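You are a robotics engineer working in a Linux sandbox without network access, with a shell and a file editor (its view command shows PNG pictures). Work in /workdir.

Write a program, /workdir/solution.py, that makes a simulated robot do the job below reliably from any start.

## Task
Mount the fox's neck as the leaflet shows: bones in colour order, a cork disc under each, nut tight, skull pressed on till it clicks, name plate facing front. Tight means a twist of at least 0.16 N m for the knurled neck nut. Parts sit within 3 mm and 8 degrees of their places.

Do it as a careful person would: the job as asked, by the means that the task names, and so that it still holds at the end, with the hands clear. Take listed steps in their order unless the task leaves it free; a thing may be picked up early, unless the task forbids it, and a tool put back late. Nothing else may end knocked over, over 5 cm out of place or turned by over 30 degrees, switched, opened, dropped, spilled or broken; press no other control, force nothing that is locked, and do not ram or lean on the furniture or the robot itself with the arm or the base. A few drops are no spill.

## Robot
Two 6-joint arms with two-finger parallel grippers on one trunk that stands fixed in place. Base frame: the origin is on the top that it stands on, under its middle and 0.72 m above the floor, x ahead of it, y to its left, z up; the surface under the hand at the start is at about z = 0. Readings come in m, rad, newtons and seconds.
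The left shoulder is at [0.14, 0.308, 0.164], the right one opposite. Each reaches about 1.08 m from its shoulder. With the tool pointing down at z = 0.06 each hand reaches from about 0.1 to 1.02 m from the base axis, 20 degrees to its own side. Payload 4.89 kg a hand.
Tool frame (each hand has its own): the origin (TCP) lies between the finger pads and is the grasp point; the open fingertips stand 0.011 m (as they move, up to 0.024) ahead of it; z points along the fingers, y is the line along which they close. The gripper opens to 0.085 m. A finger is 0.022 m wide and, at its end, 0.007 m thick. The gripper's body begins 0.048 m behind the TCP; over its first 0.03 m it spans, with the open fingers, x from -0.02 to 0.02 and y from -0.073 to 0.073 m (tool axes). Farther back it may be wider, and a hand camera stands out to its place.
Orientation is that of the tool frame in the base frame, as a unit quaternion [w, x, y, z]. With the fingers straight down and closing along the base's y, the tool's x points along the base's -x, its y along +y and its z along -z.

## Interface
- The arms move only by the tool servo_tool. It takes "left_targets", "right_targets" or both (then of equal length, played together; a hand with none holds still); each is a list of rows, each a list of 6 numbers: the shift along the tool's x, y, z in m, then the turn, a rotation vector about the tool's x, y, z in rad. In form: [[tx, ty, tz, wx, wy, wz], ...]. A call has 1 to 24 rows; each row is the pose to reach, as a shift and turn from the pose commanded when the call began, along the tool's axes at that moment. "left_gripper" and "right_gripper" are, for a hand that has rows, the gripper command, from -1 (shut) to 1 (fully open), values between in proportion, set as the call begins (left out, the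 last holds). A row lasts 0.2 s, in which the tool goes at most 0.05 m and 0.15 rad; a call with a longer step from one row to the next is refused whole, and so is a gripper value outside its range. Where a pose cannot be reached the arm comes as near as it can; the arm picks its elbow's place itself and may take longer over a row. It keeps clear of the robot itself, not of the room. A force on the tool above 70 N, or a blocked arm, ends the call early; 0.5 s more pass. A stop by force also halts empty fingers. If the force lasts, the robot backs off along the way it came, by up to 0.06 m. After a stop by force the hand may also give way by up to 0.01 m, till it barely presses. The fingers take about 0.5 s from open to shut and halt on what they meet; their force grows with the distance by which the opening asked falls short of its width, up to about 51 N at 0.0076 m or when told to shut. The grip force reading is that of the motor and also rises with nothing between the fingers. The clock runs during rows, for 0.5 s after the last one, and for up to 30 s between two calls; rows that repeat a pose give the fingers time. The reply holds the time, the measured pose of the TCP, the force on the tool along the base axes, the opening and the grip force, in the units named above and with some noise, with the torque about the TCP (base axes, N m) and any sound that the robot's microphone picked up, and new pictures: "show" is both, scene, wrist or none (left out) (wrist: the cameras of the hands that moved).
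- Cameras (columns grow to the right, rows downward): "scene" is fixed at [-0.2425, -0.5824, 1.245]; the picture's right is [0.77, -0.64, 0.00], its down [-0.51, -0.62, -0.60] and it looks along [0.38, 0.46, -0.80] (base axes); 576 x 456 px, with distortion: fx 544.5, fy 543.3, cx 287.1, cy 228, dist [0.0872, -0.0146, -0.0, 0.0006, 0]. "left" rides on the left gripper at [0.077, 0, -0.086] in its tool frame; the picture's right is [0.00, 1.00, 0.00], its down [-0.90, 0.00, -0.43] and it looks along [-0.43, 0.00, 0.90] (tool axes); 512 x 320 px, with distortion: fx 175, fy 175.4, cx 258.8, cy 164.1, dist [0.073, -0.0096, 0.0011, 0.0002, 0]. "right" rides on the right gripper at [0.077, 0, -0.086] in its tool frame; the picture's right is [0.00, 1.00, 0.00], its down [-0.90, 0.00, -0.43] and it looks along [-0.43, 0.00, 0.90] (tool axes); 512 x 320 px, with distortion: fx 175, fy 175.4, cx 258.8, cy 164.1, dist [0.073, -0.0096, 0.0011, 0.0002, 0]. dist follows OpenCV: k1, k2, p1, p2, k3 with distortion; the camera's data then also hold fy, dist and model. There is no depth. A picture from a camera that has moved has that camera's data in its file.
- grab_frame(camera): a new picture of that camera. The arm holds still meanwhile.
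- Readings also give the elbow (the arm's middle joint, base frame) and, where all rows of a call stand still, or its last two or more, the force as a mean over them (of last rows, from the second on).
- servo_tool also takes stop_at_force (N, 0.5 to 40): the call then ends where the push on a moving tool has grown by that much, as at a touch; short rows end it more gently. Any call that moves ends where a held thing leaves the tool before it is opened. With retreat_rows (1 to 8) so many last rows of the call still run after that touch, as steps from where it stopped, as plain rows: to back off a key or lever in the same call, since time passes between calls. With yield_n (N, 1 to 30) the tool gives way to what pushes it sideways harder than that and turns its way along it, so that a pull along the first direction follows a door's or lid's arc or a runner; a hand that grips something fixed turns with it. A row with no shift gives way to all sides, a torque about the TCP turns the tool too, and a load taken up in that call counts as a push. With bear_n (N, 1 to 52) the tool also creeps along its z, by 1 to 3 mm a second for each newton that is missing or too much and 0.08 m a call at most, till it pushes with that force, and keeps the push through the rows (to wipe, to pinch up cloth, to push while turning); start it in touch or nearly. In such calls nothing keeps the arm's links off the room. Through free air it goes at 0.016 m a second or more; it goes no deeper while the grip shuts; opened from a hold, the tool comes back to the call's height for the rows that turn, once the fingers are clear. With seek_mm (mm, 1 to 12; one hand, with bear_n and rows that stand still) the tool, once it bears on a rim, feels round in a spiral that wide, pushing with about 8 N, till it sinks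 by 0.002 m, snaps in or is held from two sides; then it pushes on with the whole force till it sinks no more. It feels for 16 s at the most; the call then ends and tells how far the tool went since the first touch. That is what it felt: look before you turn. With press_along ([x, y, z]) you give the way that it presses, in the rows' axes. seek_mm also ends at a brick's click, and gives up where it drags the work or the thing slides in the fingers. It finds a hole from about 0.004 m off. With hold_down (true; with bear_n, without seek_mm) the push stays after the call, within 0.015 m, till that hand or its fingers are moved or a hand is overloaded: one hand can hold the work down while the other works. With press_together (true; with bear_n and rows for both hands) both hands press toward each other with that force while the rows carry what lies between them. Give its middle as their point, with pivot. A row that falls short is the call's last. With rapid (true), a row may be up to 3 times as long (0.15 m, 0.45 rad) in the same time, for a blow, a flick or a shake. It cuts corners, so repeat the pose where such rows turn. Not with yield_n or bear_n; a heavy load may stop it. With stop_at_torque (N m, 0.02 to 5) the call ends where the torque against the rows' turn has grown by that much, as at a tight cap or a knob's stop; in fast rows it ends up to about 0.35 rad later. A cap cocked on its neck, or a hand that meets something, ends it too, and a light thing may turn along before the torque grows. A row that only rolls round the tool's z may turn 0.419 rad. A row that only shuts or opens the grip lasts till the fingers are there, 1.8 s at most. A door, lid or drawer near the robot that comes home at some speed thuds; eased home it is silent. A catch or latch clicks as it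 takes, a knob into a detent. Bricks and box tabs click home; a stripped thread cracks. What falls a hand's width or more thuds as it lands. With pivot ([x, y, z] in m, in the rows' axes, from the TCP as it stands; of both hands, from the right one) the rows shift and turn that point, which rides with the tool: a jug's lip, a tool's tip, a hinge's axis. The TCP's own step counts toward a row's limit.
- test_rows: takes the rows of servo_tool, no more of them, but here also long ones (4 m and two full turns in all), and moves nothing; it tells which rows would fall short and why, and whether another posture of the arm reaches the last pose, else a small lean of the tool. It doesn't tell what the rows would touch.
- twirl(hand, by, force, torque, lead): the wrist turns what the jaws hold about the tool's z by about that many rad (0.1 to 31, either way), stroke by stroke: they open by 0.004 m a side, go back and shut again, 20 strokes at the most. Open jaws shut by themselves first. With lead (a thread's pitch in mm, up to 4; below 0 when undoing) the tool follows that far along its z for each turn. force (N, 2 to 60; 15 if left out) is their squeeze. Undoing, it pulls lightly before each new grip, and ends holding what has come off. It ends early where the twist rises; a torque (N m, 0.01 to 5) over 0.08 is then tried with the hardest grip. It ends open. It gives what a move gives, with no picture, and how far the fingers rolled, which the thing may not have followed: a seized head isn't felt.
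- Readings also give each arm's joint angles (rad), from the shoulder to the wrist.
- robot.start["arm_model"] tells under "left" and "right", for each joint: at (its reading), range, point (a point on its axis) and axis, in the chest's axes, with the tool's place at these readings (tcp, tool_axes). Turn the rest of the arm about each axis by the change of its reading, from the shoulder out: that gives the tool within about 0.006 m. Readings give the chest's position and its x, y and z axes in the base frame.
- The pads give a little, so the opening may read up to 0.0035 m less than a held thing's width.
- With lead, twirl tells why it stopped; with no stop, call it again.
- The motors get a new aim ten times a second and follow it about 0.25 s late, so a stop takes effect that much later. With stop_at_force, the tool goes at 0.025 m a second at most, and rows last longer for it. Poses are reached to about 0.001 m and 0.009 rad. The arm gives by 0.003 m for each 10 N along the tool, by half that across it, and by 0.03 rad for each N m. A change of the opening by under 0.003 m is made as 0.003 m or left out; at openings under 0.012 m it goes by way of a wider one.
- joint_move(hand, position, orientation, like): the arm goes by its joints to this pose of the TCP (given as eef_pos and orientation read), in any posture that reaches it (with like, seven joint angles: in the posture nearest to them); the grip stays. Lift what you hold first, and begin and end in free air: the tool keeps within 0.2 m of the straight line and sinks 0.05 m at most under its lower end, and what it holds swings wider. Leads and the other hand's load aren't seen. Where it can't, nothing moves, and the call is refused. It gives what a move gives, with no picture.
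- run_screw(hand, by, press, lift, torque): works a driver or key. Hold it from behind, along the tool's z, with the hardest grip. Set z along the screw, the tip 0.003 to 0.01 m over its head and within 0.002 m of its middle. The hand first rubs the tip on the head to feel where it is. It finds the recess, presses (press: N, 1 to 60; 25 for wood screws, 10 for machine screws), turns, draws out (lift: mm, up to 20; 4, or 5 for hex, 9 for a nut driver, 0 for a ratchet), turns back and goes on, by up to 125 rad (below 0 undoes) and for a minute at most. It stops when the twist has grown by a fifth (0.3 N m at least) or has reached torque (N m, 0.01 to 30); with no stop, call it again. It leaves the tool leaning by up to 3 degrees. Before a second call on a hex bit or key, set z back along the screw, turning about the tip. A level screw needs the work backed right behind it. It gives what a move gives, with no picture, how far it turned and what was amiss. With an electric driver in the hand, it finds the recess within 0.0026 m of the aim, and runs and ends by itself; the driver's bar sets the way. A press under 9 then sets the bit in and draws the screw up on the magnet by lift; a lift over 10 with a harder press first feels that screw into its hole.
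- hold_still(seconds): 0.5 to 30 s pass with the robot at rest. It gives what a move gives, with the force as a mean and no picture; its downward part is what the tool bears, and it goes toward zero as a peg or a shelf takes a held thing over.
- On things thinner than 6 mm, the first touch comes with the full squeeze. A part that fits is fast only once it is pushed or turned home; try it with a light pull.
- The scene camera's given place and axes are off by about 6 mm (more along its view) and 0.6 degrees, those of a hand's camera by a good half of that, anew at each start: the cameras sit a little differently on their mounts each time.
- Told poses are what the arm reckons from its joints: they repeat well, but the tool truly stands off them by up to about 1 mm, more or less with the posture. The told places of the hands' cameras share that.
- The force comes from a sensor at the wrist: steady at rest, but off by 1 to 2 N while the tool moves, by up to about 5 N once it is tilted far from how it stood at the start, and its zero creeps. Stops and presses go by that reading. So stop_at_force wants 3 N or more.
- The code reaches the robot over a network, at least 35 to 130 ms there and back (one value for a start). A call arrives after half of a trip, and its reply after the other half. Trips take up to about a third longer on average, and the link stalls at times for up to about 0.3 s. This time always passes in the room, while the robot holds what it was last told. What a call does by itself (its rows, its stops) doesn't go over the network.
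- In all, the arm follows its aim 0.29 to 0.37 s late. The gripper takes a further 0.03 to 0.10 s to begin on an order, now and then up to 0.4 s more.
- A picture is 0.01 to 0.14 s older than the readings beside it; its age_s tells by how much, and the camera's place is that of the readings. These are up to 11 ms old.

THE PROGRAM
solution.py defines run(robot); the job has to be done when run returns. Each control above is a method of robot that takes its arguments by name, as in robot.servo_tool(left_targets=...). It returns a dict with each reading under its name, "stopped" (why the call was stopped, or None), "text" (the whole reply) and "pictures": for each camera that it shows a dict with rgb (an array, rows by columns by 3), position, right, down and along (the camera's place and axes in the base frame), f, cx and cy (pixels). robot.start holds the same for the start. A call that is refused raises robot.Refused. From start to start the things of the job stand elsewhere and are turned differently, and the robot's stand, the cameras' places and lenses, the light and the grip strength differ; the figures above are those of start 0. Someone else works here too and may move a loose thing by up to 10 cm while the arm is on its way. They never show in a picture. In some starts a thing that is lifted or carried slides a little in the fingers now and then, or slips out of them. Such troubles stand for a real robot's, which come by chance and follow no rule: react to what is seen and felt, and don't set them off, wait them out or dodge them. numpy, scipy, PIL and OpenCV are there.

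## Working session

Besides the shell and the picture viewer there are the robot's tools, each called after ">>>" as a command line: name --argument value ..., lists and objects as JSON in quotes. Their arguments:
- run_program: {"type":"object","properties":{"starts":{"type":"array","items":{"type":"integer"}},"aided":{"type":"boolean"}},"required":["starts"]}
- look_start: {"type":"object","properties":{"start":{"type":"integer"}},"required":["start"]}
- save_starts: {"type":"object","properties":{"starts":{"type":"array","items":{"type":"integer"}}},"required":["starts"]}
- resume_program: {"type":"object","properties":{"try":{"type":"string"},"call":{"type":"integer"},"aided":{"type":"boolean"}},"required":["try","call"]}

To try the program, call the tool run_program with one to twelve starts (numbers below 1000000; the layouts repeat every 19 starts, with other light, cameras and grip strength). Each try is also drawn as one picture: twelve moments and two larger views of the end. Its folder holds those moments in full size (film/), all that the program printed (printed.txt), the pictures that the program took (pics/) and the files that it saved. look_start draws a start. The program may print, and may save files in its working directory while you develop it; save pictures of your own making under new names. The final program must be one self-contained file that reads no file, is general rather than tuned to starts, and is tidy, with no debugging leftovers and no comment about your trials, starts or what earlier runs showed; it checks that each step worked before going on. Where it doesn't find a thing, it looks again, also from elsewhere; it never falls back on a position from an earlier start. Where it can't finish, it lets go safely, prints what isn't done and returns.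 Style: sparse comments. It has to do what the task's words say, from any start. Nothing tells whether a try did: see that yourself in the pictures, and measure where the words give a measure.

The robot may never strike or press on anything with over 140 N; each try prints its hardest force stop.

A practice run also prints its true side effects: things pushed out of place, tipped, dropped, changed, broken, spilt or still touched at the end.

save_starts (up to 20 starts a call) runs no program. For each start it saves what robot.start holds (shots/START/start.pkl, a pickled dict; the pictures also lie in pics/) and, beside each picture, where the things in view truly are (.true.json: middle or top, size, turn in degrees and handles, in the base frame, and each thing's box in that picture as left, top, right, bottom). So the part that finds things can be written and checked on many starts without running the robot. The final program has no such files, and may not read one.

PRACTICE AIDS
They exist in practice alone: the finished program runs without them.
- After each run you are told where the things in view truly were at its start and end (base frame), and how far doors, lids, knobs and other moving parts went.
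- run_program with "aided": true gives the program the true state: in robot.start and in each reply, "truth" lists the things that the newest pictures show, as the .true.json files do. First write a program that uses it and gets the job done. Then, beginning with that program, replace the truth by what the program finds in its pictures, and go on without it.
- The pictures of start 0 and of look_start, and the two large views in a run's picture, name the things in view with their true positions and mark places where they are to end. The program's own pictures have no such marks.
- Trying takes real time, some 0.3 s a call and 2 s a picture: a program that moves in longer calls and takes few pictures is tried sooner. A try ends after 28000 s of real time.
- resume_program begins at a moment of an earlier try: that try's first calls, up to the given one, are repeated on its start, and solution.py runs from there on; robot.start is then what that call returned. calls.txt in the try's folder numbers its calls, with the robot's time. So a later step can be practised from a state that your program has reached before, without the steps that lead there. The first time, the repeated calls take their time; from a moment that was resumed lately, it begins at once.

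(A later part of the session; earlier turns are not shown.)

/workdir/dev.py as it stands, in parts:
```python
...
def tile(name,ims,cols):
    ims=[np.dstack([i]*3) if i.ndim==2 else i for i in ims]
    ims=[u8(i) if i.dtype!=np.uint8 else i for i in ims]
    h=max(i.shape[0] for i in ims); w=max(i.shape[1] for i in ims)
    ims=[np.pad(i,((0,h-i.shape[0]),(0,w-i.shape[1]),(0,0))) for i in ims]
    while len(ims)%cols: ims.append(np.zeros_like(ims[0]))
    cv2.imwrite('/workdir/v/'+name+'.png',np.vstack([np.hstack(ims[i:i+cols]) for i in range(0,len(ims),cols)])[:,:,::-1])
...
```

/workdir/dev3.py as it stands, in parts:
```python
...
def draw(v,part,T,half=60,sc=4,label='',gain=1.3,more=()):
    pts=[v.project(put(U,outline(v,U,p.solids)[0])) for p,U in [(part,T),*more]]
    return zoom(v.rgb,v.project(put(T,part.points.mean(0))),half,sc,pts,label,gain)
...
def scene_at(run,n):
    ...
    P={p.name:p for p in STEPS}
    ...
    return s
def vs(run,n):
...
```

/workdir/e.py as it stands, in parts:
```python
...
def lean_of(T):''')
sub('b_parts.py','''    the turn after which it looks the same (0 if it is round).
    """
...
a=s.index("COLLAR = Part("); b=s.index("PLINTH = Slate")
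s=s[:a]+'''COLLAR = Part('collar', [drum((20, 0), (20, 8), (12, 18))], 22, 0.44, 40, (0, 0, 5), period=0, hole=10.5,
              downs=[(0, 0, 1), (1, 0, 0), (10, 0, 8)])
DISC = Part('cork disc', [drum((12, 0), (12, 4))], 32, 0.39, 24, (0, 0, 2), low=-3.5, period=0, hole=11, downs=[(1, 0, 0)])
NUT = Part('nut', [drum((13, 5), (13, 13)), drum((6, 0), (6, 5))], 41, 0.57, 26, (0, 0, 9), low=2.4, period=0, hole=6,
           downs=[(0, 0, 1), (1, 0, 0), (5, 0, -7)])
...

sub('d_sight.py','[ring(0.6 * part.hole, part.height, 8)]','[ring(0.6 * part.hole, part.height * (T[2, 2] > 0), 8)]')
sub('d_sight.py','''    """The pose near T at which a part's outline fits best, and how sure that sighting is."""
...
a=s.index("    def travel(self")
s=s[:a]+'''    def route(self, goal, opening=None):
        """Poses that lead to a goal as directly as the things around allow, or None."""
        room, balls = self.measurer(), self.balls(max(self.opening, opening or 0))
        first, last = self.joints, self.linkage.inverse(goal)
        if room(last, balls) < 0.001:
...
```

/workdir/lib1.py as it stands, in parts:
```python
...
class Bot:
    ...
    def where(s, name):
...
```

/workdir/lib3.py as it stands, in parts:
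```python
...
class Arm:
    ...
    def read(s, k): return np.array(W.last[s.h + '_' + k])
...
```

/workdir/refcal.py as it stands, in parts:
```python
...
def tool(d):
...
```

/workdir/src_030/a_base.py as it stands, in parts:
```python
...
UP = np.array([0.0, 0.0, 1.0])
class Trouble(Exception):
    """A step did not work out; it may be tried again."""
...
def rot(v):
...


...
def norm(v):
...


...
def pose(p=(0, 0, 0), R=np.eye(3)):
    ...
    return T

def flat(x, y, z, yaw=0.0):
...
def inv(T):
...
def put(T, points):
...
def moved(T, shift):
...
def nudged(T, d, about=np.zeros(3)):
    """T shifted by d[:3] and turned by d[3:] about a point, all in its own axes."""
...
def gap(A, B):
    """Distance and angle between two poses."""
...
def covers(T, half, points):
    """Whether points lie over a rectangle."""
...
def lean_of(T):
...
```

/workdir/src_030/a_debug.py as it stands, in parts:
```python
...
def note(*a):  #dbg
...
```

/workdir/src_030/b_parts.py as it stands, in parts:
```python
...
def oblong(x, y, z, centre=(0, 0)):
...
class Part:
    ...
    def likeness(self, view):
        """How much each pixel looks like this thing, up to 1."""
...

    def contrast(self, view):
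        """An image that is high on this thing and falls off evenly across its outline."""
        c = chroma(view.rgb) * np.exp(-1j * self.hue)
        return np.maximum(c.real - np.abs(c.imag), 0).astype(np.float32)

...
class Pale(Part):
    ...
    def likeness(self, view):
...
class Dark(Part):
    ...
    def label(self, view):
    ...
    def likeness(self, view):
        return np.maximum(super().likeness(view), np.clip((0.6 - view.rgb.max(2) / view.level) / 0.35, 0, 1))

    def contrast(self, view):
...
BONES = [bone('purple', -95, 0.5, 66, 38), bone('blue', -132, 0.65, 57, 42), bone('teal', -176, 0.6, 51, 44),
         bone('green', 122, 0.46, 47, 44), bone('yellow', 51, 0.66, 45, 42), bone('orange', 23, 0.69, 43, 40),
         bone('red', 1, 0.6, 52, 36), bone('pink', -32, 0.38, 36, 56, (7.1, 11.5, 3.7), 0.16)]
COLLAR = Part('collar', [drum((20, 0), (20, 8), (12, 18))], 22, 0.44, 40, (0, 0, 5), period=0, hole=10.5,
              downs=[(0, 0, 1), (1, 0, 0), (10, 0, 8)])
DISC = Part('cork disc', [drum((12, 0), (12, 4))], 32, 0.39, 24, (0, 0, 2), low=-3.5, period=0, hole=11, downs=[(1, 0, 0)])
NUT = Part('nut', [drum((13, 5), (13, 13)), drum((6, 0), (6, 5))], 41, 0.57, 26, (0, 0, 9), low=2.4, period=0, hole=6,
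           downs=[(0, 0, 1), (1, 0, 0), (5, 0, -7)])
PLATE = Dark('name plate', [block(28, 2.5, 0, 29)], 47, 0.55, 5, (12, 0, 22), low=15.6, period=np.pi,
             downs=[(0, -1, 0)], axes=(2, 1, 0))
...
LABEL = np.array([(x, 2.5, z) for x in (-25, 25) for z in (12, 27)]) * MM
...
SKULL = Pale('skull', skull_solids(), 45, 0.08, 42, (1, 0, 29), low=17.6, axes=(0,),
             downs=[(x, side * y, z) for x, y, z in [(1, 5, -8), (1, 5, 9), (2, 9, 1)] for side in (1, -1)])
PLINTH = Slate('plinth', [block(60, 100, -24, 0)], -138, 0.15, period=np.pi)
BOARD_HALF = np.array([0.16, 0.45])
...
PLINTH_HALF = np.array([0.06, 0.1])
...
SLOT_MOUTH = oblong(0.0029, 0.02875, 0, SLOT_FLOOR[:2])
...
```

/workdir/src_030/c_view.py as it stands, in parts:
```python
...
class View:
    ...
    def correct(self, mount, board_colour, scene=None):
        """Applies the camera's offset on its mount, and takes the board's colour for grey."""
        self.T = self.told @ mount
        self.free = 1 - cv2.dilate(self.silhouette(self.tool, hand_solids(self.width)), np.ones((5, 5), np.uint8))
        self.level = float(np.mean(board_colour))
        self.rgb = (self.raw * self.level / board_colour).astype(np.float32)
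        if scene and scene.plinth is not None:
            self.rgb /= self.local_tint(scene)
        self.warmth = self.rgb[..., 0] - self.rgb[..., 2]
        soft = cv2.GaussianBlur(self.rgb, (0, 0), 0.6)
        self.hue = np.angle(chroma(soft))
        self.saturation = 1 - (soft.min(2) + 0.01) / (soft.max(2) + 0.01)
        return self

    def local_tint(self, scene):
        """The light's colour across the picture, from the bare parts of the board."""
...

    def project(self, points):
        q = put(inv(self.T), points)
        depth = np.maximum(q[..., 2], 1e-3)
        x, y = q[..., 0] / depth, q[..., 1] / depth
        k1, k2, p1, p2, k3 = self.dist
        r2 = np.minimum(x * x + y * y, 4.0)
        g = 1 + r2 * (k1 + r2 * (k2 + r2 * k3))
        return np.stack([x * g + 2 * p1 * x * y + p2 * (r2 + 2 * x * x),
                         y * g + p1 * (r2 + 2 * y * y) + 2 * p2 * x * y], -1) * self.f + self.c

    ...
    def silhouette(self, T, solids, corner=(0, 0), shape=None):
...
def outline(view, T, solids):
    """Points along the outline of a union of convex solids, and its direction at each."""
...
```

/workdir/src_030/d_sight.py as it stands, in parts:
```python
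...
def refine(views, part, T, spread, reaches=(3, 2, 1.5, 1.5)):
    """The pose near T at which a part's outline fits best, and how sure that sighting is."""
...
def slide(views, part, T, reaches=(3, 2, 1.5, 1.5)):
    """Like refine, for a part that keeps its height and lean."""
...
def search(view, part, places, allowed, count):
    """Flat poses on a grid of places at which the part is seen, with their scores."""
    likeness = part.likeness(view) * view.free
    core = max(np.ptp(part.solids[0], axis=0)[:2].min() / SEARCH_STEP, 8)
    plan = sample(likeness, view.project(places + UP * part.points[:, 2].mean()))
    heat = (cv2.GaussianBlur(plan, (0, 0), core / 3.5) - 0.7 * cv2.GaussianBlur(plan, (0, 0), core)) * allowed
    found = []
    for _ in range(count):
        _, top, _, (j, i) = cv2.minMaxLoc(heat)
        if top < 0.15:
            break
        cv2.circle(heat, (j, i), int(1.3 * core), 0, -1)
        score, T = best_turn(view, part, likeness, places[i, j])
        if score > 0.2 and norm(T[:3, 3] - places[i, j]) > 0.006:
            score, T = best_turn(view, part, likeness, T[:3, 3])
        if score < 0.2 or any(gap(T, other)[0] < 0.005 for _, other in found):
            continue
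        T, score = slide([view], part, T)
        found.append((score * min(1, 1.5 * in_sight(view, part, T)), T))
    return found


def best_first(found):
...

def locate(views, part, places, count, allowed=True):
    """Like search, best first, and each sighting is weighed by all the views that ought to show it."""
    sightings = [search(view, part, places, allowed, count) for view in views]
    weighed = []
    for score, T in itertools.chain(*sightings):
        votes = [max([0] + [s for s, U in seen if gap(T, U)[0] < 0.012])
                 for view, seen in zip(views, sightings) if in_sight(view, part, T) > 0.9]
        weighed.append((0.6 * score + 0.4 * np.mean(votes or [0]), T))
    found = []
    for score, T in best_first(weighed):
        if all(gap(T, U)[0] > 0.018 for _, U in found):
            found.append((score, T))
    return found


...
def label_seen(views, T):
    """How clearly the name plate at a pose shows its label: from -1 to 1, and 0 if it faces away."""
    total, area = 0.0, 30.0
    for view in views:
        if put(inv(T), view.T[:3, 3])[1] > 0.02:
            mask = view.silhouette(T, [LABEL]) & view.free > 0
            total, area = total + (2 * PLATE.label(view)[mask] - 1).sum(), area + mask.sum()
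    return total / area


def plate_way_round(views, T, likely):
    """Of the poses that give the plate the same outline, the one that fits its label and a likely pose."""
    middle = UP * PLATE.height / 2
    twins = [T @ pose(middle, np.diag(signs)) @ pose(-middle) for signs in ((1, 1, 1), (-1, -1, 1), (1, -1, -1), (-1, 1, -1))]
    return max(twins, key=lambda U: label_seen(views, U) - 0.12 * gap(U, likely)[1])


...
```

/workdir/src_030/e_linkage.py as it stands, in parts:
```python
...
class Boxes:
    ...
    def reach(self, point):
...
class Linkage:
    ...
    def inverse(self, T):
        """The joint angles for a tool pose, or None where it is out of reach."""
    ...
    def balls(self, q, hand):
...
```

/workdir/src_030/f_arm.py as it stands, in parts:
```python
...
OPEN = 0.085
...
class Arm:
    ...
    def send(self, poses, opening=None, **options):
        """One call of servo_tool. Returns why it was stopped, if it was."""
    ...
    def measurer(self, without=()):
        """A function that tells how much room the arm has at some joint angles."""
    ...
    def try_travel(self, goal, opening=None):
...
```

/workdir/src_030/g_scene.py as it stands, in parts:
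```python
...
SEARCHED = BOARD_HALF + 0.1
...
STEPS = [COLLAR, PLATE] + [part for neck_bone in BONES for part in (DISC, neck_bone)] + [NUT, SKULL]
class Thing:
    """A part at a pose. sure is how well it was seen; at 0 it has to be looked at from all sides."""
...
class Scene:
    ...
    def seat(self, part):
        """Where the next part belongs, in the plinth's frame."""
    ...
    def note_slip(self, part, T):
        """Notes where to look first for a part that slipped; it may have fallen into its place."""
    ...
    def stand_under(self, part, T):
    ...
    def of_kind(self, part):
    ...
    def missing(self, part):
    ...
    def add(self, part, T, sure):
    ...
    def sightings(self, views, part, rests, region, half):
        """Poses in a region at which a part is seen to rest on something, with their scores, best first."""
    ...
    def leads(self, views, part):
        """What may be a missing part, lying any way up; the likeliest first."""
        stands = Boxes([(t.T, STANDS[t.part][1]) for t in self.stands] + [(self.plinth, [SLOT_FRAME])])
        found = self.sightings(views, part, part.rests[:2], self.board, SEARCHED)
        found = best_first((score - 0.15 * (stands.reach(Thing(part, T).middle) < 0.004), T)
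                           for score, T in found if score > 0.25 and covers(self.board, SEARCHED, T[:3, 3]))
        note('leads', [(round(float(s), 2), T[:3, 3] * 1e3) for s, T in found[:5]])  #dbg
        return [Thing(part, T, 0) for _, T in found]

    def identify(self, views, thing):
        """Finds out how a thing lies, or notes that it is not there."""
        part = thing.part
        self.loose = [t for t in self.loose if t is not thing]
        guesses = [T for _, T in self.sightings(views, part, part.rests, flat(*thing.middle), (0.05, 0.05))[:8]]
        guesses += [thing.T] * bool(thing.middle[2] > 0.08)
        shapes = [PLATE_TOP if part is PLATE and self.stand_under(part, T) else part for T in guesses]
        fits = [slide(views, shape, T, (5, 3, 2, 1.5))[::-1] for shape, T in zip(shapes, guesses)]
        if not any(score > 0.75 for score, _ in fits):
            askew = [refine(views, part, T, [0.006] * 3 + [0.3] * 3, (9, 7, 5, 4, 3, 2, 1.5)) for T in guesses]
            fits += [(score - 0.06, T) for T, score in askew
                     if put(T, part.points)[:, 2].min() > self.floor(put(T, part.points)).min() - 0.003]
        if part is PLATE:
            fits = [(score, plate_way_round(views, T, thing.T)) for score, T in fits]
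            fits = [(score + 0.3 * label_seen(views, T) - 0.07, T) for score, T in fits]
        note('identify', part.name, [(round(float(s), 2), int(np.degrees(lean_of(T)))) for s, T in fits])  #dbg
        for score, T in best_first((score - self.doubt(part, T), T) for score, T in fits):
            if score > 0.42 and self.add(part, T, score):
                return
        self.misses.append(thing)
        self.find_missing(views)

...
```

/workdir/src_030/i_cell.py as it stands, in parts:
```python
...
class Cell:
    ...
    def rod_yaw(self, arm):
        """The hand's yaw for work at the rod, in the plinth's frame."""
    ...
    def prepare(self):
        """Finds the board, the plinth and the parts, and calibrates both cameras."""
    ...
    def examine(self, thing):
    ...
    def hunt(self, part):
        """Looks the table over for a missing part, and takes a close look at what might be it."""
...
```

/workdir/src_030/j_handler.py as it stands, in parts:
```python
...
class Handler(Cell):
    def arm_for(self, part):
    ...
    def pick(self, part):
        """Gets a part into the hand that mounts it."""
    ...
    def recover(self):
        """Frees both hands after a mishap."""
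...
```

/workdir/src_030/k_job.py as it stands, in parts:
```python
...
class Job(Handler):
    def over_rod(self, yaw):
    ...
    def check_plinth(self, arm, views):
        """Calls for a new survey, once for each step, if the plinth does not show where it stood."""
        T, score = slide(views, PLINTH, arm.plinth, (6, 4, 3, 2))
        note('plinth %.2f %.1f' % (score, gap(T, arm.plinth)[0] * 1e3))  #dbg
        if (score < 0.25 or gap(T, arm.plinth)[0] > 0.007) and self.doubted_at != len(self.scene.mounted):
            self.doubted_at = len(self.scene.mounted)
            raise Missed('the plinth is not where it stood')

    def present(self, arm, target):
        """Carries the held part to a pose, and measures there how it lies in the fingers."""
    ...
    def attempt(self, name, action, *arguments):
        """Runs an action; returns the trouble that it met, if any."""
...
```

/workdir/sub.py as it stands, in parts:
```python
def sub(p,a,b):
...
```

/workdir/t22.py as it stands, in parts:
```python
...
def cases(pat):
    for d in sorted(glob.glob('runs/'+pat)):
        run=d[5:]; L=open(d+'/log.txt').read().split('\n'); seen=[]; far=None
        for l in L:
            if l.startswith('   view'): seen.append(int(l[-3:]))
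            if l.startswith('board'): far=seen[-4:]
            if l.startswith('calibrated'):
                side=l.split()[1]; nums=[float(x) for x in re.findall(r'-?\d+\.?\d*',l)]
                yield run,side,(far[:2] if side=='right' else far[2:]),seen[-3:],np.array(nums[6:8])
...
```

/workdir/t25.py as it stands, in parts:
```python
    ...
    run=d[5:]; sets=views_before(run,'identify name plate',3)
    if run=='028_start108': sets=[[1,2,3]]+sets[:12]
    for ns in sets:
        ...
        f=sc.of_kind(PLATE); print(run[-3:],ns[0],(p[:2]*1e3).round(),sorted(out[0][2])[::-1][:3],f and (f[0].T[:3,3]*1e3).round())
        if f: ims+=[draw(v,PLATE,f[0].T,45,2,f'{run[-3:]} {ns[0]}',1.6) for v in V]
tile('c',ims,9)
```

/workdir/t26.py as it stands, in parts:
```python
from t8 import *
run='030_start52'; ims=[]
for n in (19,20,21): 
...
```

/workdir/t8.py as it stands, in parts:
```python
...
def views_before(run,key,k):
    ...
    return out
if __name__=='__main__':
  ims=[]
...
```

View /workdir/v/c.png

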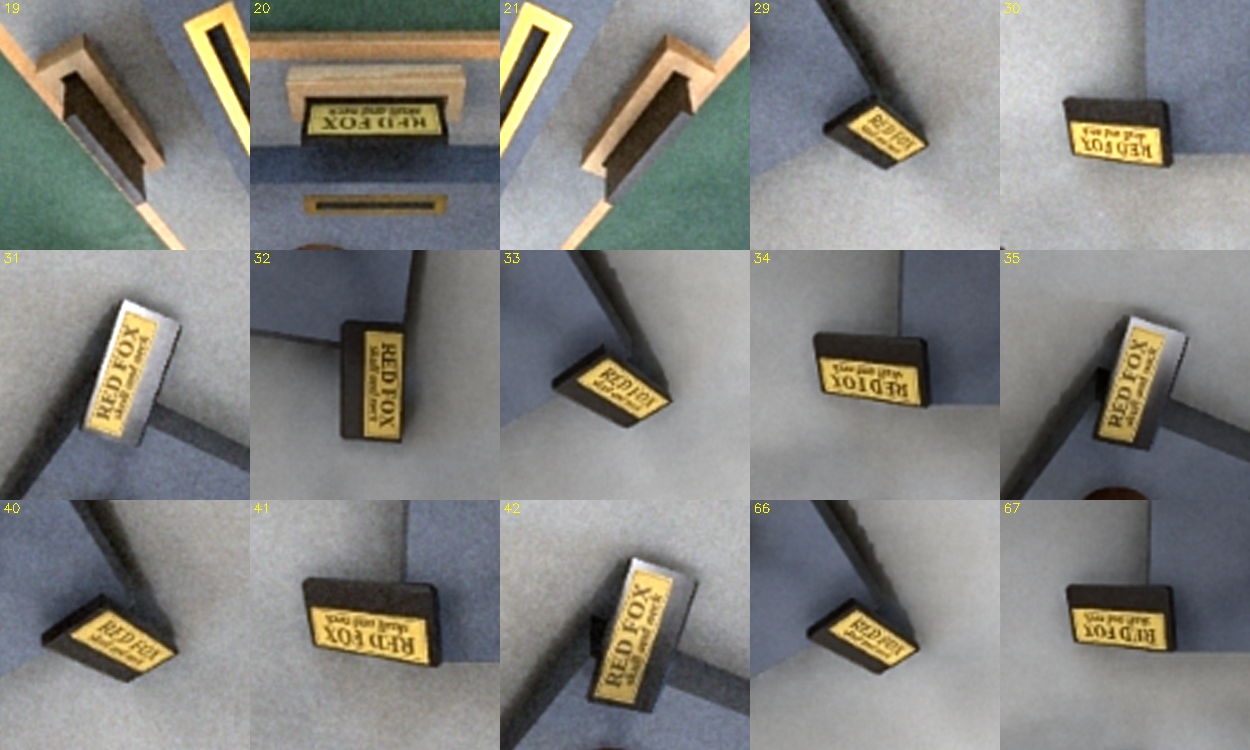

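```bash
cd /workdir && cat > t27.py <<'E'
from t8 import *
import dev,sys,glob,time
def sides(view,sc):
    m=view.silhouette(sc.plinth,PLINTH.solids)-view.silhouette(sc.plinth,[oblong(*(PLINTH_HALF-0.001),0)])
    return cv2.dilate((m>0).astype(np.uint8)|view.silhouette(sc.plinth,[SLOT_MOUTH]),np.ones((3,3),np.uint8))
def scorer(views,sc):
    maps=[]
    for v in views:
        dark=np.clip((0.6 - v.rgb.max(2) / v.level) / 0.35, 0, 1); lab=cv2.morphologyEx(PLATE.label(v).astype(np.float32),cv2.MORPH_CLOSE,np.ones((5,5)))
        d=(dark-0.35)*v.free; d=np.where(sides(v,sc),np.minimum(d,0),d)-0.5*lab
        maps.append((d,(1.5*lab-0.5)*v.free-d))
    def score(T):
        s=0
        for v,(d,l) in zip(views,maps):
            k=(norm(v.T[:3,3]-T[:3,3])/v.f[0])**2/(.056*.029)
            s+=d[v.silhouette(T,PLATE.solids)>0].sum()
            if put(inv(T),v.T[:3,3])[1]>0.005: s+=l[v.silhouette(T,[LABEL])>0].sum()
        return s/1000
    return score
def tumble(score,part,T,n=250,seed=0):
    ch=np.random.default_rng(seed); best=score(T),T; mid=part.core.mean(0)
    for size in np.geomspace(1,0.08,n):
        U=nudged(best[1],ch.normal(0,size,6)*np.repeat([0.004,0.25],3)*(ch.random(6)<0.5),mid)
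        s=score(U)
        if s>best[0]: best=s,U
    return best
def twins(T):
    middle = UP * PLATE.height / 2
    return [T @ pose(middle, np.diag(signs)) @ pose(-middle) for signs in ((1, 1, 1), (-1, -1, 1), (1, -1, -1), (-1, 1, -1))]
SETS=[('030_start52',[19,20,21]),('030_start52',[29,30,31]),('030_start52',[33,34,35]),('030_start52',[40,41,42]),('030_start52',[66,67,68]),('030_start52',[89,90,91]),('030_start52',[92,93,94]),('030_start52',[53,54,55]),('030_start52',[25,26,27]),('027_start104',[21,22,23]),('028_start108',[1,2,3]),('028_start108',[21,22,23]),('028_start108',[34,35,36]),('028_start108',[70,71,72])]
def spot(V):
    A=sum(np.eye(3)-np.outer(v.tool[:3,2],v.tool[:3,2]) for v in V)+1e-4*np.diag([0,0,1]); b=sum((np.eye(3)-np.outer(v.tool[:3,2],v.tool[:3,2]))@v.tool[:3,3] for v in V); return np.linalg.solve(A,b)
if __name__=='__main__':
  ims=[]
  for run,ns in SETS:
    V=[vs(run,n) for n in ns]; sc=scene_at(run,ns[-1]); sc.misses=[]; sc.mounted=[t for t in sc.mounted if t.part is not PLATE]; sc.loose=[t for t in sc.loose if t.part is not PLATE]
    p=spot(V); t0=time.time()
    G=[T for _,T in sc.sightings(V,PLATE,PLATE.rests,flat(p[0],p[1],.02),(0.05,0.05))[:8]]
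    if not G: continue
    score=scorer(V,sc)
    R=best_first(tumble(score,PLATE,U,40) for T in G for U in twins(T))[:4]
    R=best_first(tumble(score,PLATE,U,300,1) for _,U in R)
    s,T=R[0]; T2,s2=refine(V,PLATE,T,[0.0003]*3+[0.01]*3,(2,1.5))
    print(run[-3:],ns[0],[round(r[0],2) for r in R],(put(T,[0,0,.0145])*1e3).round(1),'lean %.0f pitch %.0f'%(np.degrees(lean_of(T)),np.degrees(np.arcsin(T[2,0]))),'ref %.2f lab %.2f'%(s2,label_seen(V,T)),'%.1fs'%(time.time()-t0))
    ims+=[draw(v,PLATE,T,42,1.7,f'{run[-3:]} {ns[0]}',1.6) for v in V]
  tile('c',ims,9)
E
python3 t27.py 2>&1 | head -30
```

```text
t52 19 [np.float32(1.03), np.float32(1.02), np.float32(0.99), np.float32(0.85)] [195.6 109.8  33.6] lean 164 pitch -0 ref 0.51 lab 0.83 3.3s
t52 29 [np.float32(1.32), np.float32(1.29), np.float32(1.26), np.float32(1.26)] [339.8  -3.5  24.6] lean 84 pitch 30 ref 0.49 lab 0.90 3.1s
t52 33 [np.float32(1.81), np.float32(1.81), np.float32(1.8), np.float32(1.55)] [333.4  -2.7  26.5] lean 87 pitch 30 ref 0.55 lab 0.94 2.9s
t52 40 [np.float32(2.34), np.float32(2.33), np.float32(2.33), np.float32(2.33)] [334.2  -2.7  27.1] lean 85 pitch 30 ref 0.60 lab 0.95 3.1s
t52 66 [np.float32(1.52), np.float32(1.52), np.float32(1.5), np.float32(1.25)] [333.5  -2.6  27.2] lean 87 pitch 30 ref 0.58 lab 0.91 2.8s
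t52 89 [np.float32(2.23), np.float32(2.2), np.float32(2.18), np.float32(2.17)] [333.7  -2.9  26.5] lean 83 pitch 30 ref 0.67 lab 0.95 3.1s
t52 92 [np.float32(2.53), np.float32(2.44), np.float32(0.55), np.float32(0.54)] [342.4  -0.1  26.4] lean 76 pitch -28 ref 0.35 lab 0.77 3.4s
t52 53 [np.float32(0.91), np.float32(0.9), np.float32(0.88), np.float32(0.84)] [240.9 118.3  30.1] lean 92 pitch -1 ref 0.31 lab 0.32 2.9s
t52 25 [np.float32(1.48), np.float32(1.48), np.float32(0.99), np.float32(0.96)] [212.6 -58.7  10.5] lean 84 pitch -0 ref 0.78 lab 0.87 2.1s
104 21 [np.float32(1.12), np.float32(1.1), np.float32(1.07), np.float32(1.01)] [196.5 110.6  33.6] lean 165 pitch 0 ref 0.50 lab 0.96 2.7s
108 1 [np.float32(1.03), np.float32(0.95), np.float32(0.94), np.float32(0.75)] [240.2 111.4  32.1] lean 103 pitch 0 ref 0.32 lab 0.23 3.1s
108 21 [np.float32(1.22), np.float32(1.19), np.float32(1.05), np.float32(0.97)] [240.2 102.6  31.4] lean 104 pitch -1 ref 0.40 lab 0.43 3.5s
108 34 [np.float32(0.3), np.float32(0.28), np.float32(-0.46), np.float32(-0.56)] [ 371.6 -320.3   15.2] lean 100 pitch 5 ref 0.34 lab 0.60 1.6s
108 70 [np.float32(0.45), np.float32(0.32), np.float32(0.3), np.float32(0.23)] [353.2 158.1   5.7] lean 158 pitch -7 ref 0.23 lab 0.00 2.9s
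```

View /workdir/v/c.png

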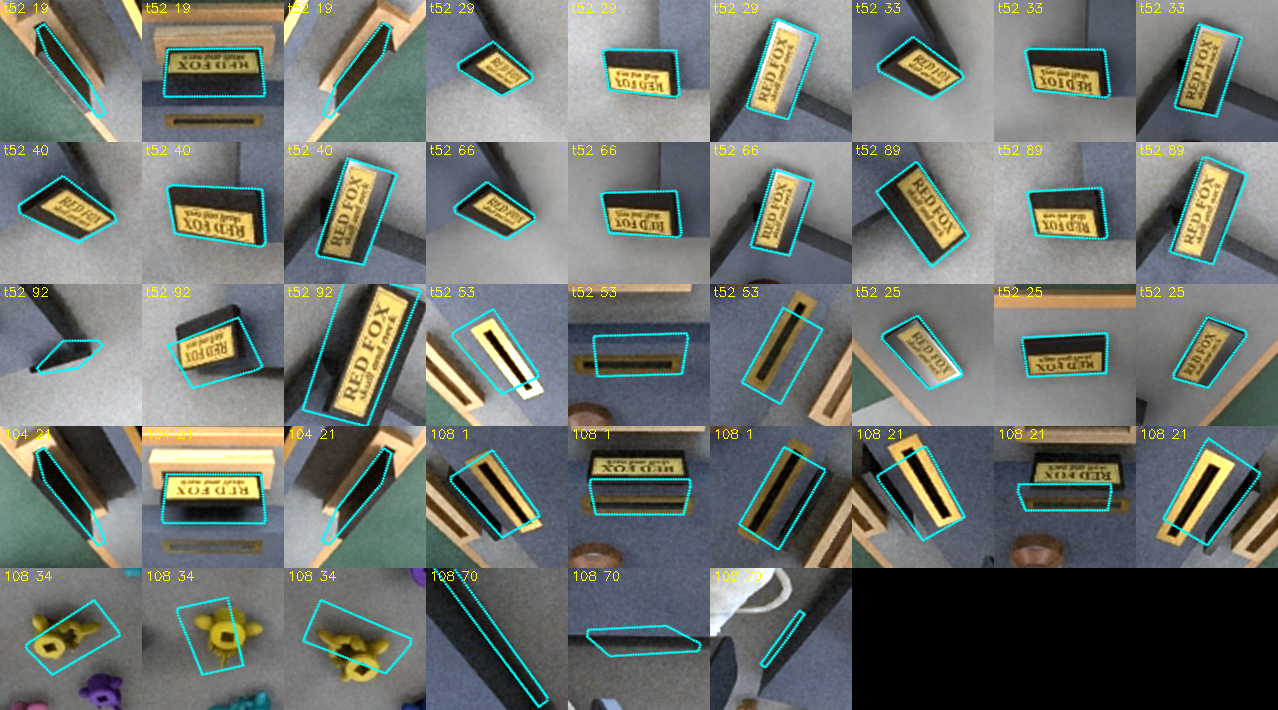

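```bash
cd /workdir && cat > t28.py <<'E'
from t27 import *
import re
P={p.name:p for p in STEPS}
def gscore(views,part):
    maps=[(np.clip(part.likeness(v),0,1)-0.45)*v.free for v in views]
    return lambda T: sum(m[v.silhouette(T,part.solids)>0].sum() for v,m in zip(views,maps))/1000
def sets(pat):
  for d in sorted(glob.glob(pat)):
    run=d[5:]; L=open(d+'/log.txt').read().split('\n'); cur=[]
    for i,l in enumerate(L):
        if l.startswith('   view'): cur.append(int(l[-3:]))
        elif l.startswith('identify'):
            name=l[9:l.index('[')-1]; sc=[s for s,_ in eval(l[l.index('['):])]
            yield run,cur[-3:],P[name],max(sc or [0]),L[i+1].startswith('found '+name)
if __name__=='__main__':
  ims=[]
  for run,ns,part,old,found in itertools.chain(sets('runs/02[4-7]*'),sets('runs/030*')):
    if part is PLATE or old>0.72 or old<0.25 or len(ns)<2: continue
    try: V=[vs(run,n) for n in ns]; sc=scene_at(run,ns[-1])
    except Exception as e: continue
    p=spot(V); sc.misses=[]; sc.loose=[t for t in sc.loose if not(t.part is part and (t.sure==0 or part is not DISC))]; t0=time.time()
    G=[T for _,T in sc.sightings(V,part,part.rests,flat(p[0],p[1],.02),(0.05,0.05))[:8]]
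    if not G: continue
    fits=[slide(V,part,T,(5,3,2,1.5))[::-1] for T in G]; a=best_first(fits)[0]
    b=best_first(refine(V, part, T, [0.006] * 3 + [0.3] * 3, (9, 7, 5, 4, 3, 2, 1.5))[::-1] for T in G)[0]
    score=gscore(V,part); t0=time.time()
    R=best_first(tumble(score,part,T,60) for T in G)[:3]
    R=best_first(tumble(score,part,U,200,1) for _,U in R)
    c=best_first(refine(V,part,T,[0.002]*3+[0.1]*3,(3,2,1.5))[::-1] for _,T in R)[0]
    print(run[:3],run[-3:],ns[0],part.name,'rest %.2f askew %.2f tumble %.2f'%(a[0],b[0],c[0]),'gap %.1f'%(norm(Thing(part,b[1]).middle-Thing(part,c[1]).middle)*1e3),'lean %.0f %.0f %.0f'%tuple(np.degrees(lean_of(x[1])) for x in (a,b,c)),'%.0fs'%(time.time()-t0),flush=True)
E
timeout 560 python3 t28.py 2>&1 | head -50
```

```text
025 t32 51 yellow bone rest 0.24 askew 0.48 tumble 0.48 gap 3.4 lean 90 114 90 1s
025 t34 81 skull rest 0.56 askew 0.62 tumble 0.64 gap 1.5 lean 0 0 2 3s
025 t42 84 nut rest 0.67 askew 0.70 tumble 0.62 gap 0.7 lean 0 5 170 0s
027 100 80 nut rest 0.70 askew 0.74 tumble 0.73 gap 0.4 lean 0 20 12 1s
027 101 12 collar rest 0.68 askew 0.72 tumble 0.71 gap 0.2 lean 0 174 177 0s
027 101 86 cork disc rest 0.63 askew 0.60 tumble 0.61 gap 0.3 lean 0 5 3 0s
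027 101 105 skull rest 0.49 askew 0.61 tumble 0.62 gap 0.4 lean 0 6 6 4s
027 101 111 skull rest 0.62 askew 0.66 tumble 0.66 gap 0.1 lean 0 1 1 4s
027 103 31 purple bone rest 0.45 askew 0.76 tumble 0.77 gap 0.2 lean 90 90 90 1s
027 103 82 cork disc rest 0.72 askew 0.76 tumble 0.75 gap 0.8 lean 0 8 4 0s
027 103 108 nut rest 0.50 askew 0.53 tumble 0.42 gap 3.1 lean 0 174 50 0s
027 104 101 skull rest 0.54 askew 0.63 tumble 0.63 gap 0.1 lean 0 1 1 4s
027 105 12 collar rest 0.63 askew 0.63 tumble 0.60 gap 9.6 lean 0 1 177 0s
027 105 16 collar rest 0.67 askew 0.68 tumble 0.66 gap 0.3 lean 180 177 180 0s
027 105 20 collar rest 0.65 askew 0.67 tumble 0.67 gap 0.1 lean 180 178 179 0s
027 105 24 collar rest 0.45 askew 0.46 tumble 0.37 gap 9.1 lean 180 178 107 0s
027 105 98 cork disc rest 0.25 askew 0.46 tumble 0.62 gap 16.6 lean 90 107 4 0s
027 105 105 cork disc rest 0.67 askew 0.76 tumble 0.74 gap 0.1 lean 0 8 8 0s
027 105 109 cork disc rest 0.46 askew 0.70 tumble 0.66 gap 0.4 lean 0 20 17 0s
027 105 123 nut rest 0.59 askew 0.58 tumble 0.62 gap 0.3 lean 0 6 6 0s
027 106 12 collar rest 0.51 askew 0.55 tumble 0.52 gap 2.4 lean 0 5 27 0s
027 106 16 collar rest 0.69 askew 0.69 tumble 0.69 gap 0.2 lean 0 4 3 0s
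027 106 93 skull rest 0.56 askew 0.56 tumble 0.56 gap 0.1 lean 0 1 1 4s
027 107 93 pink bone rest 0.70 askew 0.69 tumble 0.70 gap 0.3 lean 0 7 6 2s
027 107 105 skull rest 0.68 askew 0.70 tumble 0.70 gap 0.1 lean 0 1 1 4s
027 111 88 nut rest 0.46 askew 0.50 tumble 0.51 gap 0.1 lean 0 6 6 1s
027 111 97 skull rest 0.62 askew 0.65 tumble 0.66 gap 0.0 lean 0 0 0 4s
027 111 103 skull rest 0.59 askew 0.62 tumble 0.63 gap 0.2 lean 0 1 2 4s
030 t45 81 skull rest 0.54 askew 0.67 tumble 0.66 gap 0.1 lean 0 3 3 4s
030 t53 78 nut rest 0.51 askew 0.54 tumble 0.41 gap 3.1 lean 0 7 56 0s
030 t53 85 skull rest 0.68 askew 0.75 tumble 0.75 gap 0.0 lean 0 1 1 3s
030 t53 91 skull rest 0.64 askew 0.71 tumble 0.71 gap 0.1 lean 0 2 2 3s
030 t53 97 skull rest 0.60 askew 0.63 tumble 0.63 gap 0.0 lean 0 1 1 3s
```

```bash
cd /workdir && python3 - <<'E'
from sub import sub
sub('b_parts.py','''    def contrast(self, view):
        """An image that is high''','''    def evidence(self, view):
        """A function that tells how much of its colour this thing would cover at a pose."""
        gain = (np.clip(self.likeness(view), 0, 1) - 0.4) * view.free
        return lambda T: gain[view.silhouette(T, self.solids) > 0].sum()

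    def contrast(self, view):
        """An image that is high''')
sub('b_parts.py','''        return np.maximum(super().likeness(view), np.clip((0.6 - view.rgb.max(2) / view.level) / 0.35, 0, 1))
''','''        dark = np.clip((0.6 - view.rgb.max(2) / view.level) / 0.35, 0, 1 - 0.6 * view.shade)
        return np.maximum(super().likeness(view), dark)

    def evidence(self, view):
        body, gain = super().evidence(view), (2 * self.label(view) - 1) * view.free
        return lambda T: body(T) + gain[view.label_area(T)].sum()
''')
sub('c_view.py','''        if scene and scene.plinth is not None:
            self.rgb /= self.local_tint(scene)
''','''        self.shade = 0
        if scene and scene.plinth is not None:
            self.rgb /= self.local_tint(scene)
            self.shade = self.plinth_shade(scene.plinth)
''')
sub('c_view.py','''    def project(self, points):''','''    def plinth_shade(self, plinth):
        """Where the plinth's sides and its slot are dark."""
        sides = self.silhouette(plinth, PLINTH.solids) > self.silhouette(plinth, [oblong(*PLINTH_HALF, 0)])
        return cv2.dilate(sides | self.silhouette(plinth, [SLOT_MOUTH]), np.ones((3, 3), np.uint8))

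    def label_area(self, plate):
        facing = put(inv(plate), self.T[:3, 3])[1] > 0.02
        return self.silhouette(plate, [LABEL] if facing else []) & self.free > 0

    def project(self, points):''')
sub('d_sight.py','''    total, area = 0.0, 30.0
    for view in views:
        if put(inv(T), view.T[:3, 3])[1] > 0.02:
            mask = view.silhouette(T, [LABEL]) & view.free > 0
            total, area = total + (2 * PLATE.label(view)[mask] - 1).sum(), area + mask.sum()
    return total / area


def plate_way_round(views, T, likely):
    """Of the poses that give the plate the same outline, the one that fits its label and a likely pose."""
    middle = UP * PLATE.height / 2
    twins = [T @ pose(middle, np.diag(signs)) @ pose(-middle) for signs in ((1, 1, 1), (-1, -1, 1), (1, -1, -1), (-1, 1, -1))]
    return max(twins, key=lambda U: label_seen(views, U) - 0.12 * gap(U, likely)[1])
''','''    pixels = np.concatenate([np.full(30, 0.5)] + [PLATE.label(view)[view.label_area(T)] for view in views])
    return 2 * pixels.mean() - 1


def twins(T):
    """The poses that give the plate the same outline."""
    middle = UP * PLATE.height / 2
    return [T @ pose(middle, np.diag((x, y, x * y))) @ pose(-middle) for x in (1, -1) for y in (1, -1)]


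def plate_way_round(views, T, likely):
    return max(twins(T), key=lambda U: label_seen(views, U) - 0.12 * gap(U, likely)[1])
''')
sub('d_sight.py','''def locate(views''','''def tumble(views, part, guesses):
    """Poses near the guesses, at any lean, at which a part covers most of its colour."""
    chance, evidence = np.random.default_rng(0), [part.evidence(view) for view in views]

    def climb(T, steps):
        best = (-np.inf, T)
        for size in np.r_[0, np.geomspace(1, 0.08, steps)]:
            step = chance.normal(0, size, 6) * chance.integers(2, size=6) * np.repeat([0.004, 0.25], 3)
            U = nudged(best[1], step, part.core.mean(0))
            best = best_first([best, (sum(covered(U) for covered in evidence), U)])[0]
        return best

    return [climb(T, 300)[1] for _, T in best_first(climb(T, 50) for T in guesses)[:3]]


def locate(views''')
sub('g_scene.py','''            fits += [(score - 0.06, T) for T, score in askew''','''            starts = [U for T in guesses for U in twins(T)] if part is PLATE else guesses
            askew += [refine(views, part, T, [0.0003] * 3 + [0.01] * 3, (2, 1.5)) for T in tumble(views, part, starts)]
            fits += [(score - 0.06, T) for T, score in askew''')
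sub('g_scene.py','''            fits = [(score + 0.3 * label_seen(views, T) - 0.07, T) for score, T in fits]''','''            fits = [(score + 0.3 * label_seen(views, T) + (0.15 if self.stand_under(part, T) else -0.07), T) for score, T in fits]''')
E
cat > t25.py <<'E'
from t27 import *
import t27
out=[]
dev.note=lambda *a: out.append(a)
ims=[]
S=SETS+[('028_start108',[31,32,33]),('028_start108',[47,48,49]),('028_start108',[62,63,64]),('030_start52',[76,77,78]),('030_start52',[95,96,97])]+[(r,ns) for r in ('026_start101','027_start101','027_start107','027_start110') if os.path.exists('runs/'+r) for ns in views_before(r,'identify name plate',3)]
for run,ns in S:
        V=[vs(run,n) for n in ns]; sc=scene_at(run,ns[-1]); sc.misses=[]; sc.mounted=[t for t in sc.mounted if t.part is not PLATE]; sc.loose=[t for t in sc.loose if t.part is not PLATE]
        p=spot(V); t0=time.time(); sc.find_missing=lambda v:0
        out.clear(); sc.identify(V,Thing(PLATE,flat(p[0],p[1],.009,np.pi/2),0))
        f=sc.of_kind(PLATE); print(run[-3:],ns[0],(p[:2]*1e3).round(),sorted(out[0][2])[::-1][:4],f and (f[0].middle*1e3).round(),'%.0fs'%(time.time()-t0))
        if f: ims+=[draw(v,PLATE,f[0].T,42,1.7,f'{run[-3:]} {ns[0]}',1.6) for v in V]
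tile('c',ims,9)
E
python3 t25.py 2>&1 | head -40
```

```text
t52 19 [192. 111.] [(0.74, 0), (0.7, 13), (0.7, 13), (0.66, 166)] [192. 110.  28.] 6s
t52 29 [345.  16.] [(0.75, 80), (0.7, 80), (0.61, 69), (0.53, 103)] [340.  -4.  26.] 6s
t52 33 [339.  -4.] [(0.81, 83), (0.76, 82), (0.71, 88), (0.48, 79)] [334.  -3.  26.] 6s
t52 40 [341.   1.] [(0.8, 85), (0.78, 81), (0.53, 81), (0.43, 0)] [335.  -2.  27.] 6s
t52 66 [349.  -3.] [(0.77, 84), (0.76, 79), (0.64, 65), (0.5, 85)] [333.  -2.  26.] 5s
t52 89 [357.  37.] [(0.85, 82), (0.82, 79), (0.81, 80), (0.67, 65)] [334.  -2.  27.] 6s
t52 92 [355.  80.] [(0.67, 86), (0.35, 3), (0.35, 0), (0.34, 83)] [335.  -2.  26.] 6s
t52 53 [246. 111.] [(0.25, 90), (0.22, 90), (0.2, 180), (0.14, 0)] [] 5s
t52 25 [217. -62.] [(0.96, 90), (0.96, 90), (0.35, 0), (0.16, 0)] [213. -59.  12.] 2s
104 21 [192. 110.] [(0.89, 0), (0.72, 11), (0.68, 13), (0.61, 3)] [192. 110.  28.] 6s
108 1 [246. 110.] [(0.73, 0), (0.67, 3), (0.57, 10), (0.42, 164)] [224. 110.  23.] 6s
108 21 [212. 113.] [(0.36, 90), (0.36, 90), (0.33, 95), (0.31, 0)] [] 6s
108 34 [ 372. -298.] [(0.35, 90)] [] 2s
108 70 [352.  54.] [(0.3, 0), (0.29, 0), (0.21, 90), (0.21, 90)] [] 5s
108 31 [246. 111.] [(0.61, 0), (0.55, 176), (0.52, 10), (0.46, 169)] [223. 110.  23.] 6s
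108 47 [216. 110.] [(0.65, 18), (0.42, 180), (0.34, 0), (0.32, 90)] [222. 110.  21.] 6s
108 62 [354.  78.] [(0.28, 0), (0.26, 0), (0.21, 90), (0.21, 90)] [] 4s
t52 76 [245. 110.] [(0.37, 41), (0.31, 111), (0.19, 90), (0.15, 0)] [] 4s
t52 95 [353.  99.] [(0.74, 83), (0.35, 90), (0.33, 0), (0.32, 0)] [334.  -3.  26.] 5s
```

```bash
cd /workdir && cat > t29.py <<'E'
from t27 import *
dev.note=lambda *a: None
for run,true in (('030_start52',(.334,-.002)),('028_start108',(.223,.11))):
  for ns in views_before(run,'leads',4)[:7]:
    V=[vs(run,n) for n in ns]; sc=scene_at(run,ns[-1]); sc.misses=[]
    L=sc.leads(V,PLATE); d=[int(norm(t.middle[:2]-true)*1e3) for t in L]
    print(run[-3:],ns[0],d[:8],[round(float(max(label_seen(V,U) for U in dev.twins(t.T))),2) for t in L[:8]])
E
python3 t29.py 2>&1 | head -20; cat > t30.py <<'E'
from t8 import *
import glob
rng=np.random.default_rng(0); R=[];Q=[]
for d in sorted(glob.glob('runs/030*')):
    run=d[5:]
    for ns in views_before(run,'plinth 0',1)[::2]:
        v=vs(run,ns[0]); P=v.d['plinth']
        a=rng.uniform(0,7); U=P@flat(*(np.array([np.cos(a),np.sin(a)])*rng.uniform(.02,.1)),0,rng.uniform(-.2,.2))
        T,s=slide([v],PLINTH,U,(6,4,3,2)); R.append((s,gap(T,U)[0]*1e3))
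R=np.array(R)
for th in (0.25,0.2,0.15): print(th,np.mean((R[:,0]<th)|(R[:,1]>7)))
print('comb',np.mean(R[:,0]<0.1+0.06*R[:,1]),len(R))
import re
A=np.array([list(map(float,l.split()[1:])) for d in glob.glob('runs/030*') for l in open(d+'/log.txt') if l.startswith('plinth ')])
print(len(A),np.sum(A[:,0]<0.1+0.06*A[:,1]),np.sort(A[:,0]-0.06*A[:,1])[:5])
E
python3 t30.py 2>&1 | head
```

```text
t52 36 [8, 4, 441, 8, 2, 4, 158, 152] [0.31, 0.3, 0.0, 0.39, 0.47, 0.34, 0.0, 0.41]
t52 49 [2, 143, 11, 24, 5, 5, 107, 178] [0.39, 0.1, 0.57, 0.0, 0.23, 0.5, -0.03, -0.81]
t52 59 [8, 7, 3, 0, 438, 289, 6, 155] [0.35, 0.41, 0.47, 0.29, 0.0, 0.38, 0.24, 0.13]
t52 72 [2, 142, 4, 12, 5, 25, 146, 101] [0.39, 0.12, 0.27, 0.51, 0.5, 0.0, 0.0, 0.01]
t52 85 [7, 8, 4, 441, 4, 123, 6, 175] [0.38, 0.29, 0.09, 0.0, 0.34, 0.0, 0.23, 0.0]
t52 98 [9, 447, 4, 7, 2, 441, 449, 5] [0.32, 0.0, 0.3, 0.36, 0.49, 0.0, 0.0, 0.2]
t52 111 [2, 3, 4, 141, 12, 5, 24, 146] [0.38, 0.38, 0.29, 0.06, 0.53, 0.51, 0.0, 0.0]
108 14 [445, 12, 280, 441, 11, 25, 9, 31] [0.46, 0.0, 0.0, 0.45, 0.0, 0.0, 0.0, 0.15]
108 27 [448, 21, 434, 5, 12, 234, 30, 4] [0.43, 0.0, 0.26, 0.0, 0.0, -0.09, 0.0, 0.0]
108 40 [447, 6, 6, 525, 25, 13, 31, 237] [0.5, 0.0, 0.0, 0.0, 0.0, 0.0, 0.08, -0.04]
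108 53 [281, 433, 21, 11, 6, 448, 391, 492] [0.0, 0.3, 0.0, 0.0, 0.0, 0.35, 0.0, 0.0]
0.25 0.7297297297297297
0.2 0.6396396396396397
0.15 0.5855855855855856
comb 0.8018018018018018 111
211 0 [0.13 0.14 0.2  0.3  0.3 ]
```

```bash
cd /workdir && python3 - <<'E'
from sub import sub
sub('d_sight.py','''    found = []
    for score, T in best_first(weighed):
        if all(gap(T, U)[0] > 0.018 for _, U in found):
            found.append((score, T))
    return found
''','''    return distinct(weighed, 0.018)
''')
sub('d_sight.py','''def tumble(''','''def distinct(found, distance):
    """The best sighting at each spot, best first."""
    kept = []
    for score, T in best_first(found):
        if all(gap(T, U)[0] > distance for _, U in kept):
            kept.append((score, T))
    return kept


def tumble(''')
sub('g_scene.py','''        found = best_first((score - 0.15 * (stands.reach(Thing(part, T).middle) < 0.004), T)
                           for score, T in found if score > 0.25 and covers(self.board, SEARCHED, T[:3, 3]))''','''        found = distinct([(score - 0.15 * (stands.reach(Thing(part, T).middle) < 0.004), T)
                          for score, T in found if score > 0.25 and covers(self.board, SEARCHED, T[:3, 3])], 0.03)''')
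sub('k_job.py','''if (score < 0.25 or gap(T, arm.plinth)[0] > 0.007) and''','''if score < 0.1 + 60 * gap(T, arm.plinth)[0] and''')
E
cat > scen4.py <<'E'


import os
def target_of(J, arm, part):
    if part is PLATE: return arm.plinth @ moved(J.scene.seat(PLATE), (-0.03, 0, 0.031))
    yaw = np.pi if part is NUT else np.pi / 2 if part is SKULL else J.rod_yaw(arm) - np.pi
    return moved(arm.plinth @ J.over_rod(yaw), UP * 0.035)
def fetch(J, part):
    arm = J.arm_for(part); J.pick(part); J.present(arm, target_of(J, arm, part))
def drop(J, part, home, rng):
    arm = J.arm_for(part); T0 = target_of(J, arm, part); s = J.scene; near = rng.random() < 0.6
    for _ in range(3000):
        u = rng.random(); p = home + u * (T0[:3, 3] - home) + rng.normal(0, 0.025 if part is not PLATE else 0.05, 3)
        edge = covers(s.plinth, PLINTH_HALF + 0.02, p) and (part is SKULL or not covers(s.plinth, PLINTH_HALF - 0.008, p))
        p[2] = rng.uniform(0.07, 0.14) if part is PLATE else rng.uniform(0.08, 0.26)
        if near and not edge or not covers(s.board, BOARD_HALF - 0.015, p): continue
        goal = pose(p, rot((0, 0, rng.normal(0, 0.4))) @ T0[:3, :3]) @ inv(arm.in_hand)
        if arm.measurer()(arm.linkage.inverse(goal), arm.balls()) > 0.02 and arm.try_travel(goal): break
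    closed, arm.part = arm.opening, None; T = arm.part_pose; d = np.r_[rng.normal(0, 0.003, 2), 0.004]
    note('DROP', part.name, T[:3, 3] * 1e3)
    arm.send([moved(arm.aim, d * k) for k in (1, 2, 3)], min(arm.grasp.width + 0.008, OPEN)); arm.send([arm.aim] * 2, closed)
    s.note_slip(part, T)
def cycles(J, parts, rng, limit=1500):
    homes, dead, t0 = {}, set(), J.reply['time_s']
    for part in parts:
        if part in dead or J.reply['time_s'] - t0 > limit: continue
        arm = J.arm_for(part)
        for a in J.arms:
            if a.part and a.part is not part: J.attempt('free', J.recover)
        if not arm.part:
            homes.setdefault(part, J.whereabouts(part).T[:3, 3].copy())
            if not retry(J, part): dead.add(part); continue
        t = J.reply['time_s']
        J.attempt('drop', drop, J, part, homes[part], rng)
        k = retry(J, part); note('RESULT', part.name, k, '%.0f' % (J.reply['time_s'] - t))
        if not k and part is not DISC: dead.add(part)
def retry(J, part):
    for k in range(1, 5):
        try: fetch(J, part); return k
        except Exception as e:
            note('TROUBLE', e, '' if isinstance(e, Trouble) else traceback.format_exc())
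            try: J.recover()
            except Exception as e: note('TROUBLE recover', e)
    return 0
def slot():
    for i in range(99):
        try: os.mkdir(f'/workdir/scen_slots/{i}'); return i
        except FileExistsError: pass
_where = Cell.whereabouts
def whereabouts(self, part):
    s = self.scene
    if part is not DISC or not getattr(self, 'one_disc', False): return _where(self, part)
    for _ in range(6):
        off = [t for t in s.of_kind(DISC) if not s.stand_under(DISC, t.T)]
        if not off and not s.missing(DISC): return _where(self, part)
        if not off:
            real = s.of_kind; s.of_kind = lambda p: [t for t in real(p) if p is not DISC or not s.stand_under(DISC, t.T)]
            try: self.hunt(DISC)
            finally: del s.of_kind
        elif off[0].sure: return off[0]
        else: self.examine(off[0])
    raise Trouble('disc not made out')
Cell.whereabouts = whereabouts
PLANS = [[PLATE] * 8 + BONES[:4], [PLATE] * 8 + BONES[4:], [COLLAR] * 6 + [PLATE] * 4, [DISC] * 12, [b for b in BONES[:4] for _ in range(3)], [b for b in BONES[4:] for _ in range(3)], [NUT] * 9 + [DISC] * 4, [SKULL] * 6 + [NUT] * 4]
def run(robot):
    n = slot(); J = Job(robot); J.one_disc = True; J.prepare(); note('SCENARIO', n)
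    cycles(J, PLANS[n % len(PLANS)], np.random.default_rng(n + int(abs(robot.start['right_eef_pos'][0]) * 1e4)))
E
rm -rf scen_slots; mkdir scen_slots; chmod 777 scen_slots; ./build.sh scen4.py
```

```text
2107 solution.py
```

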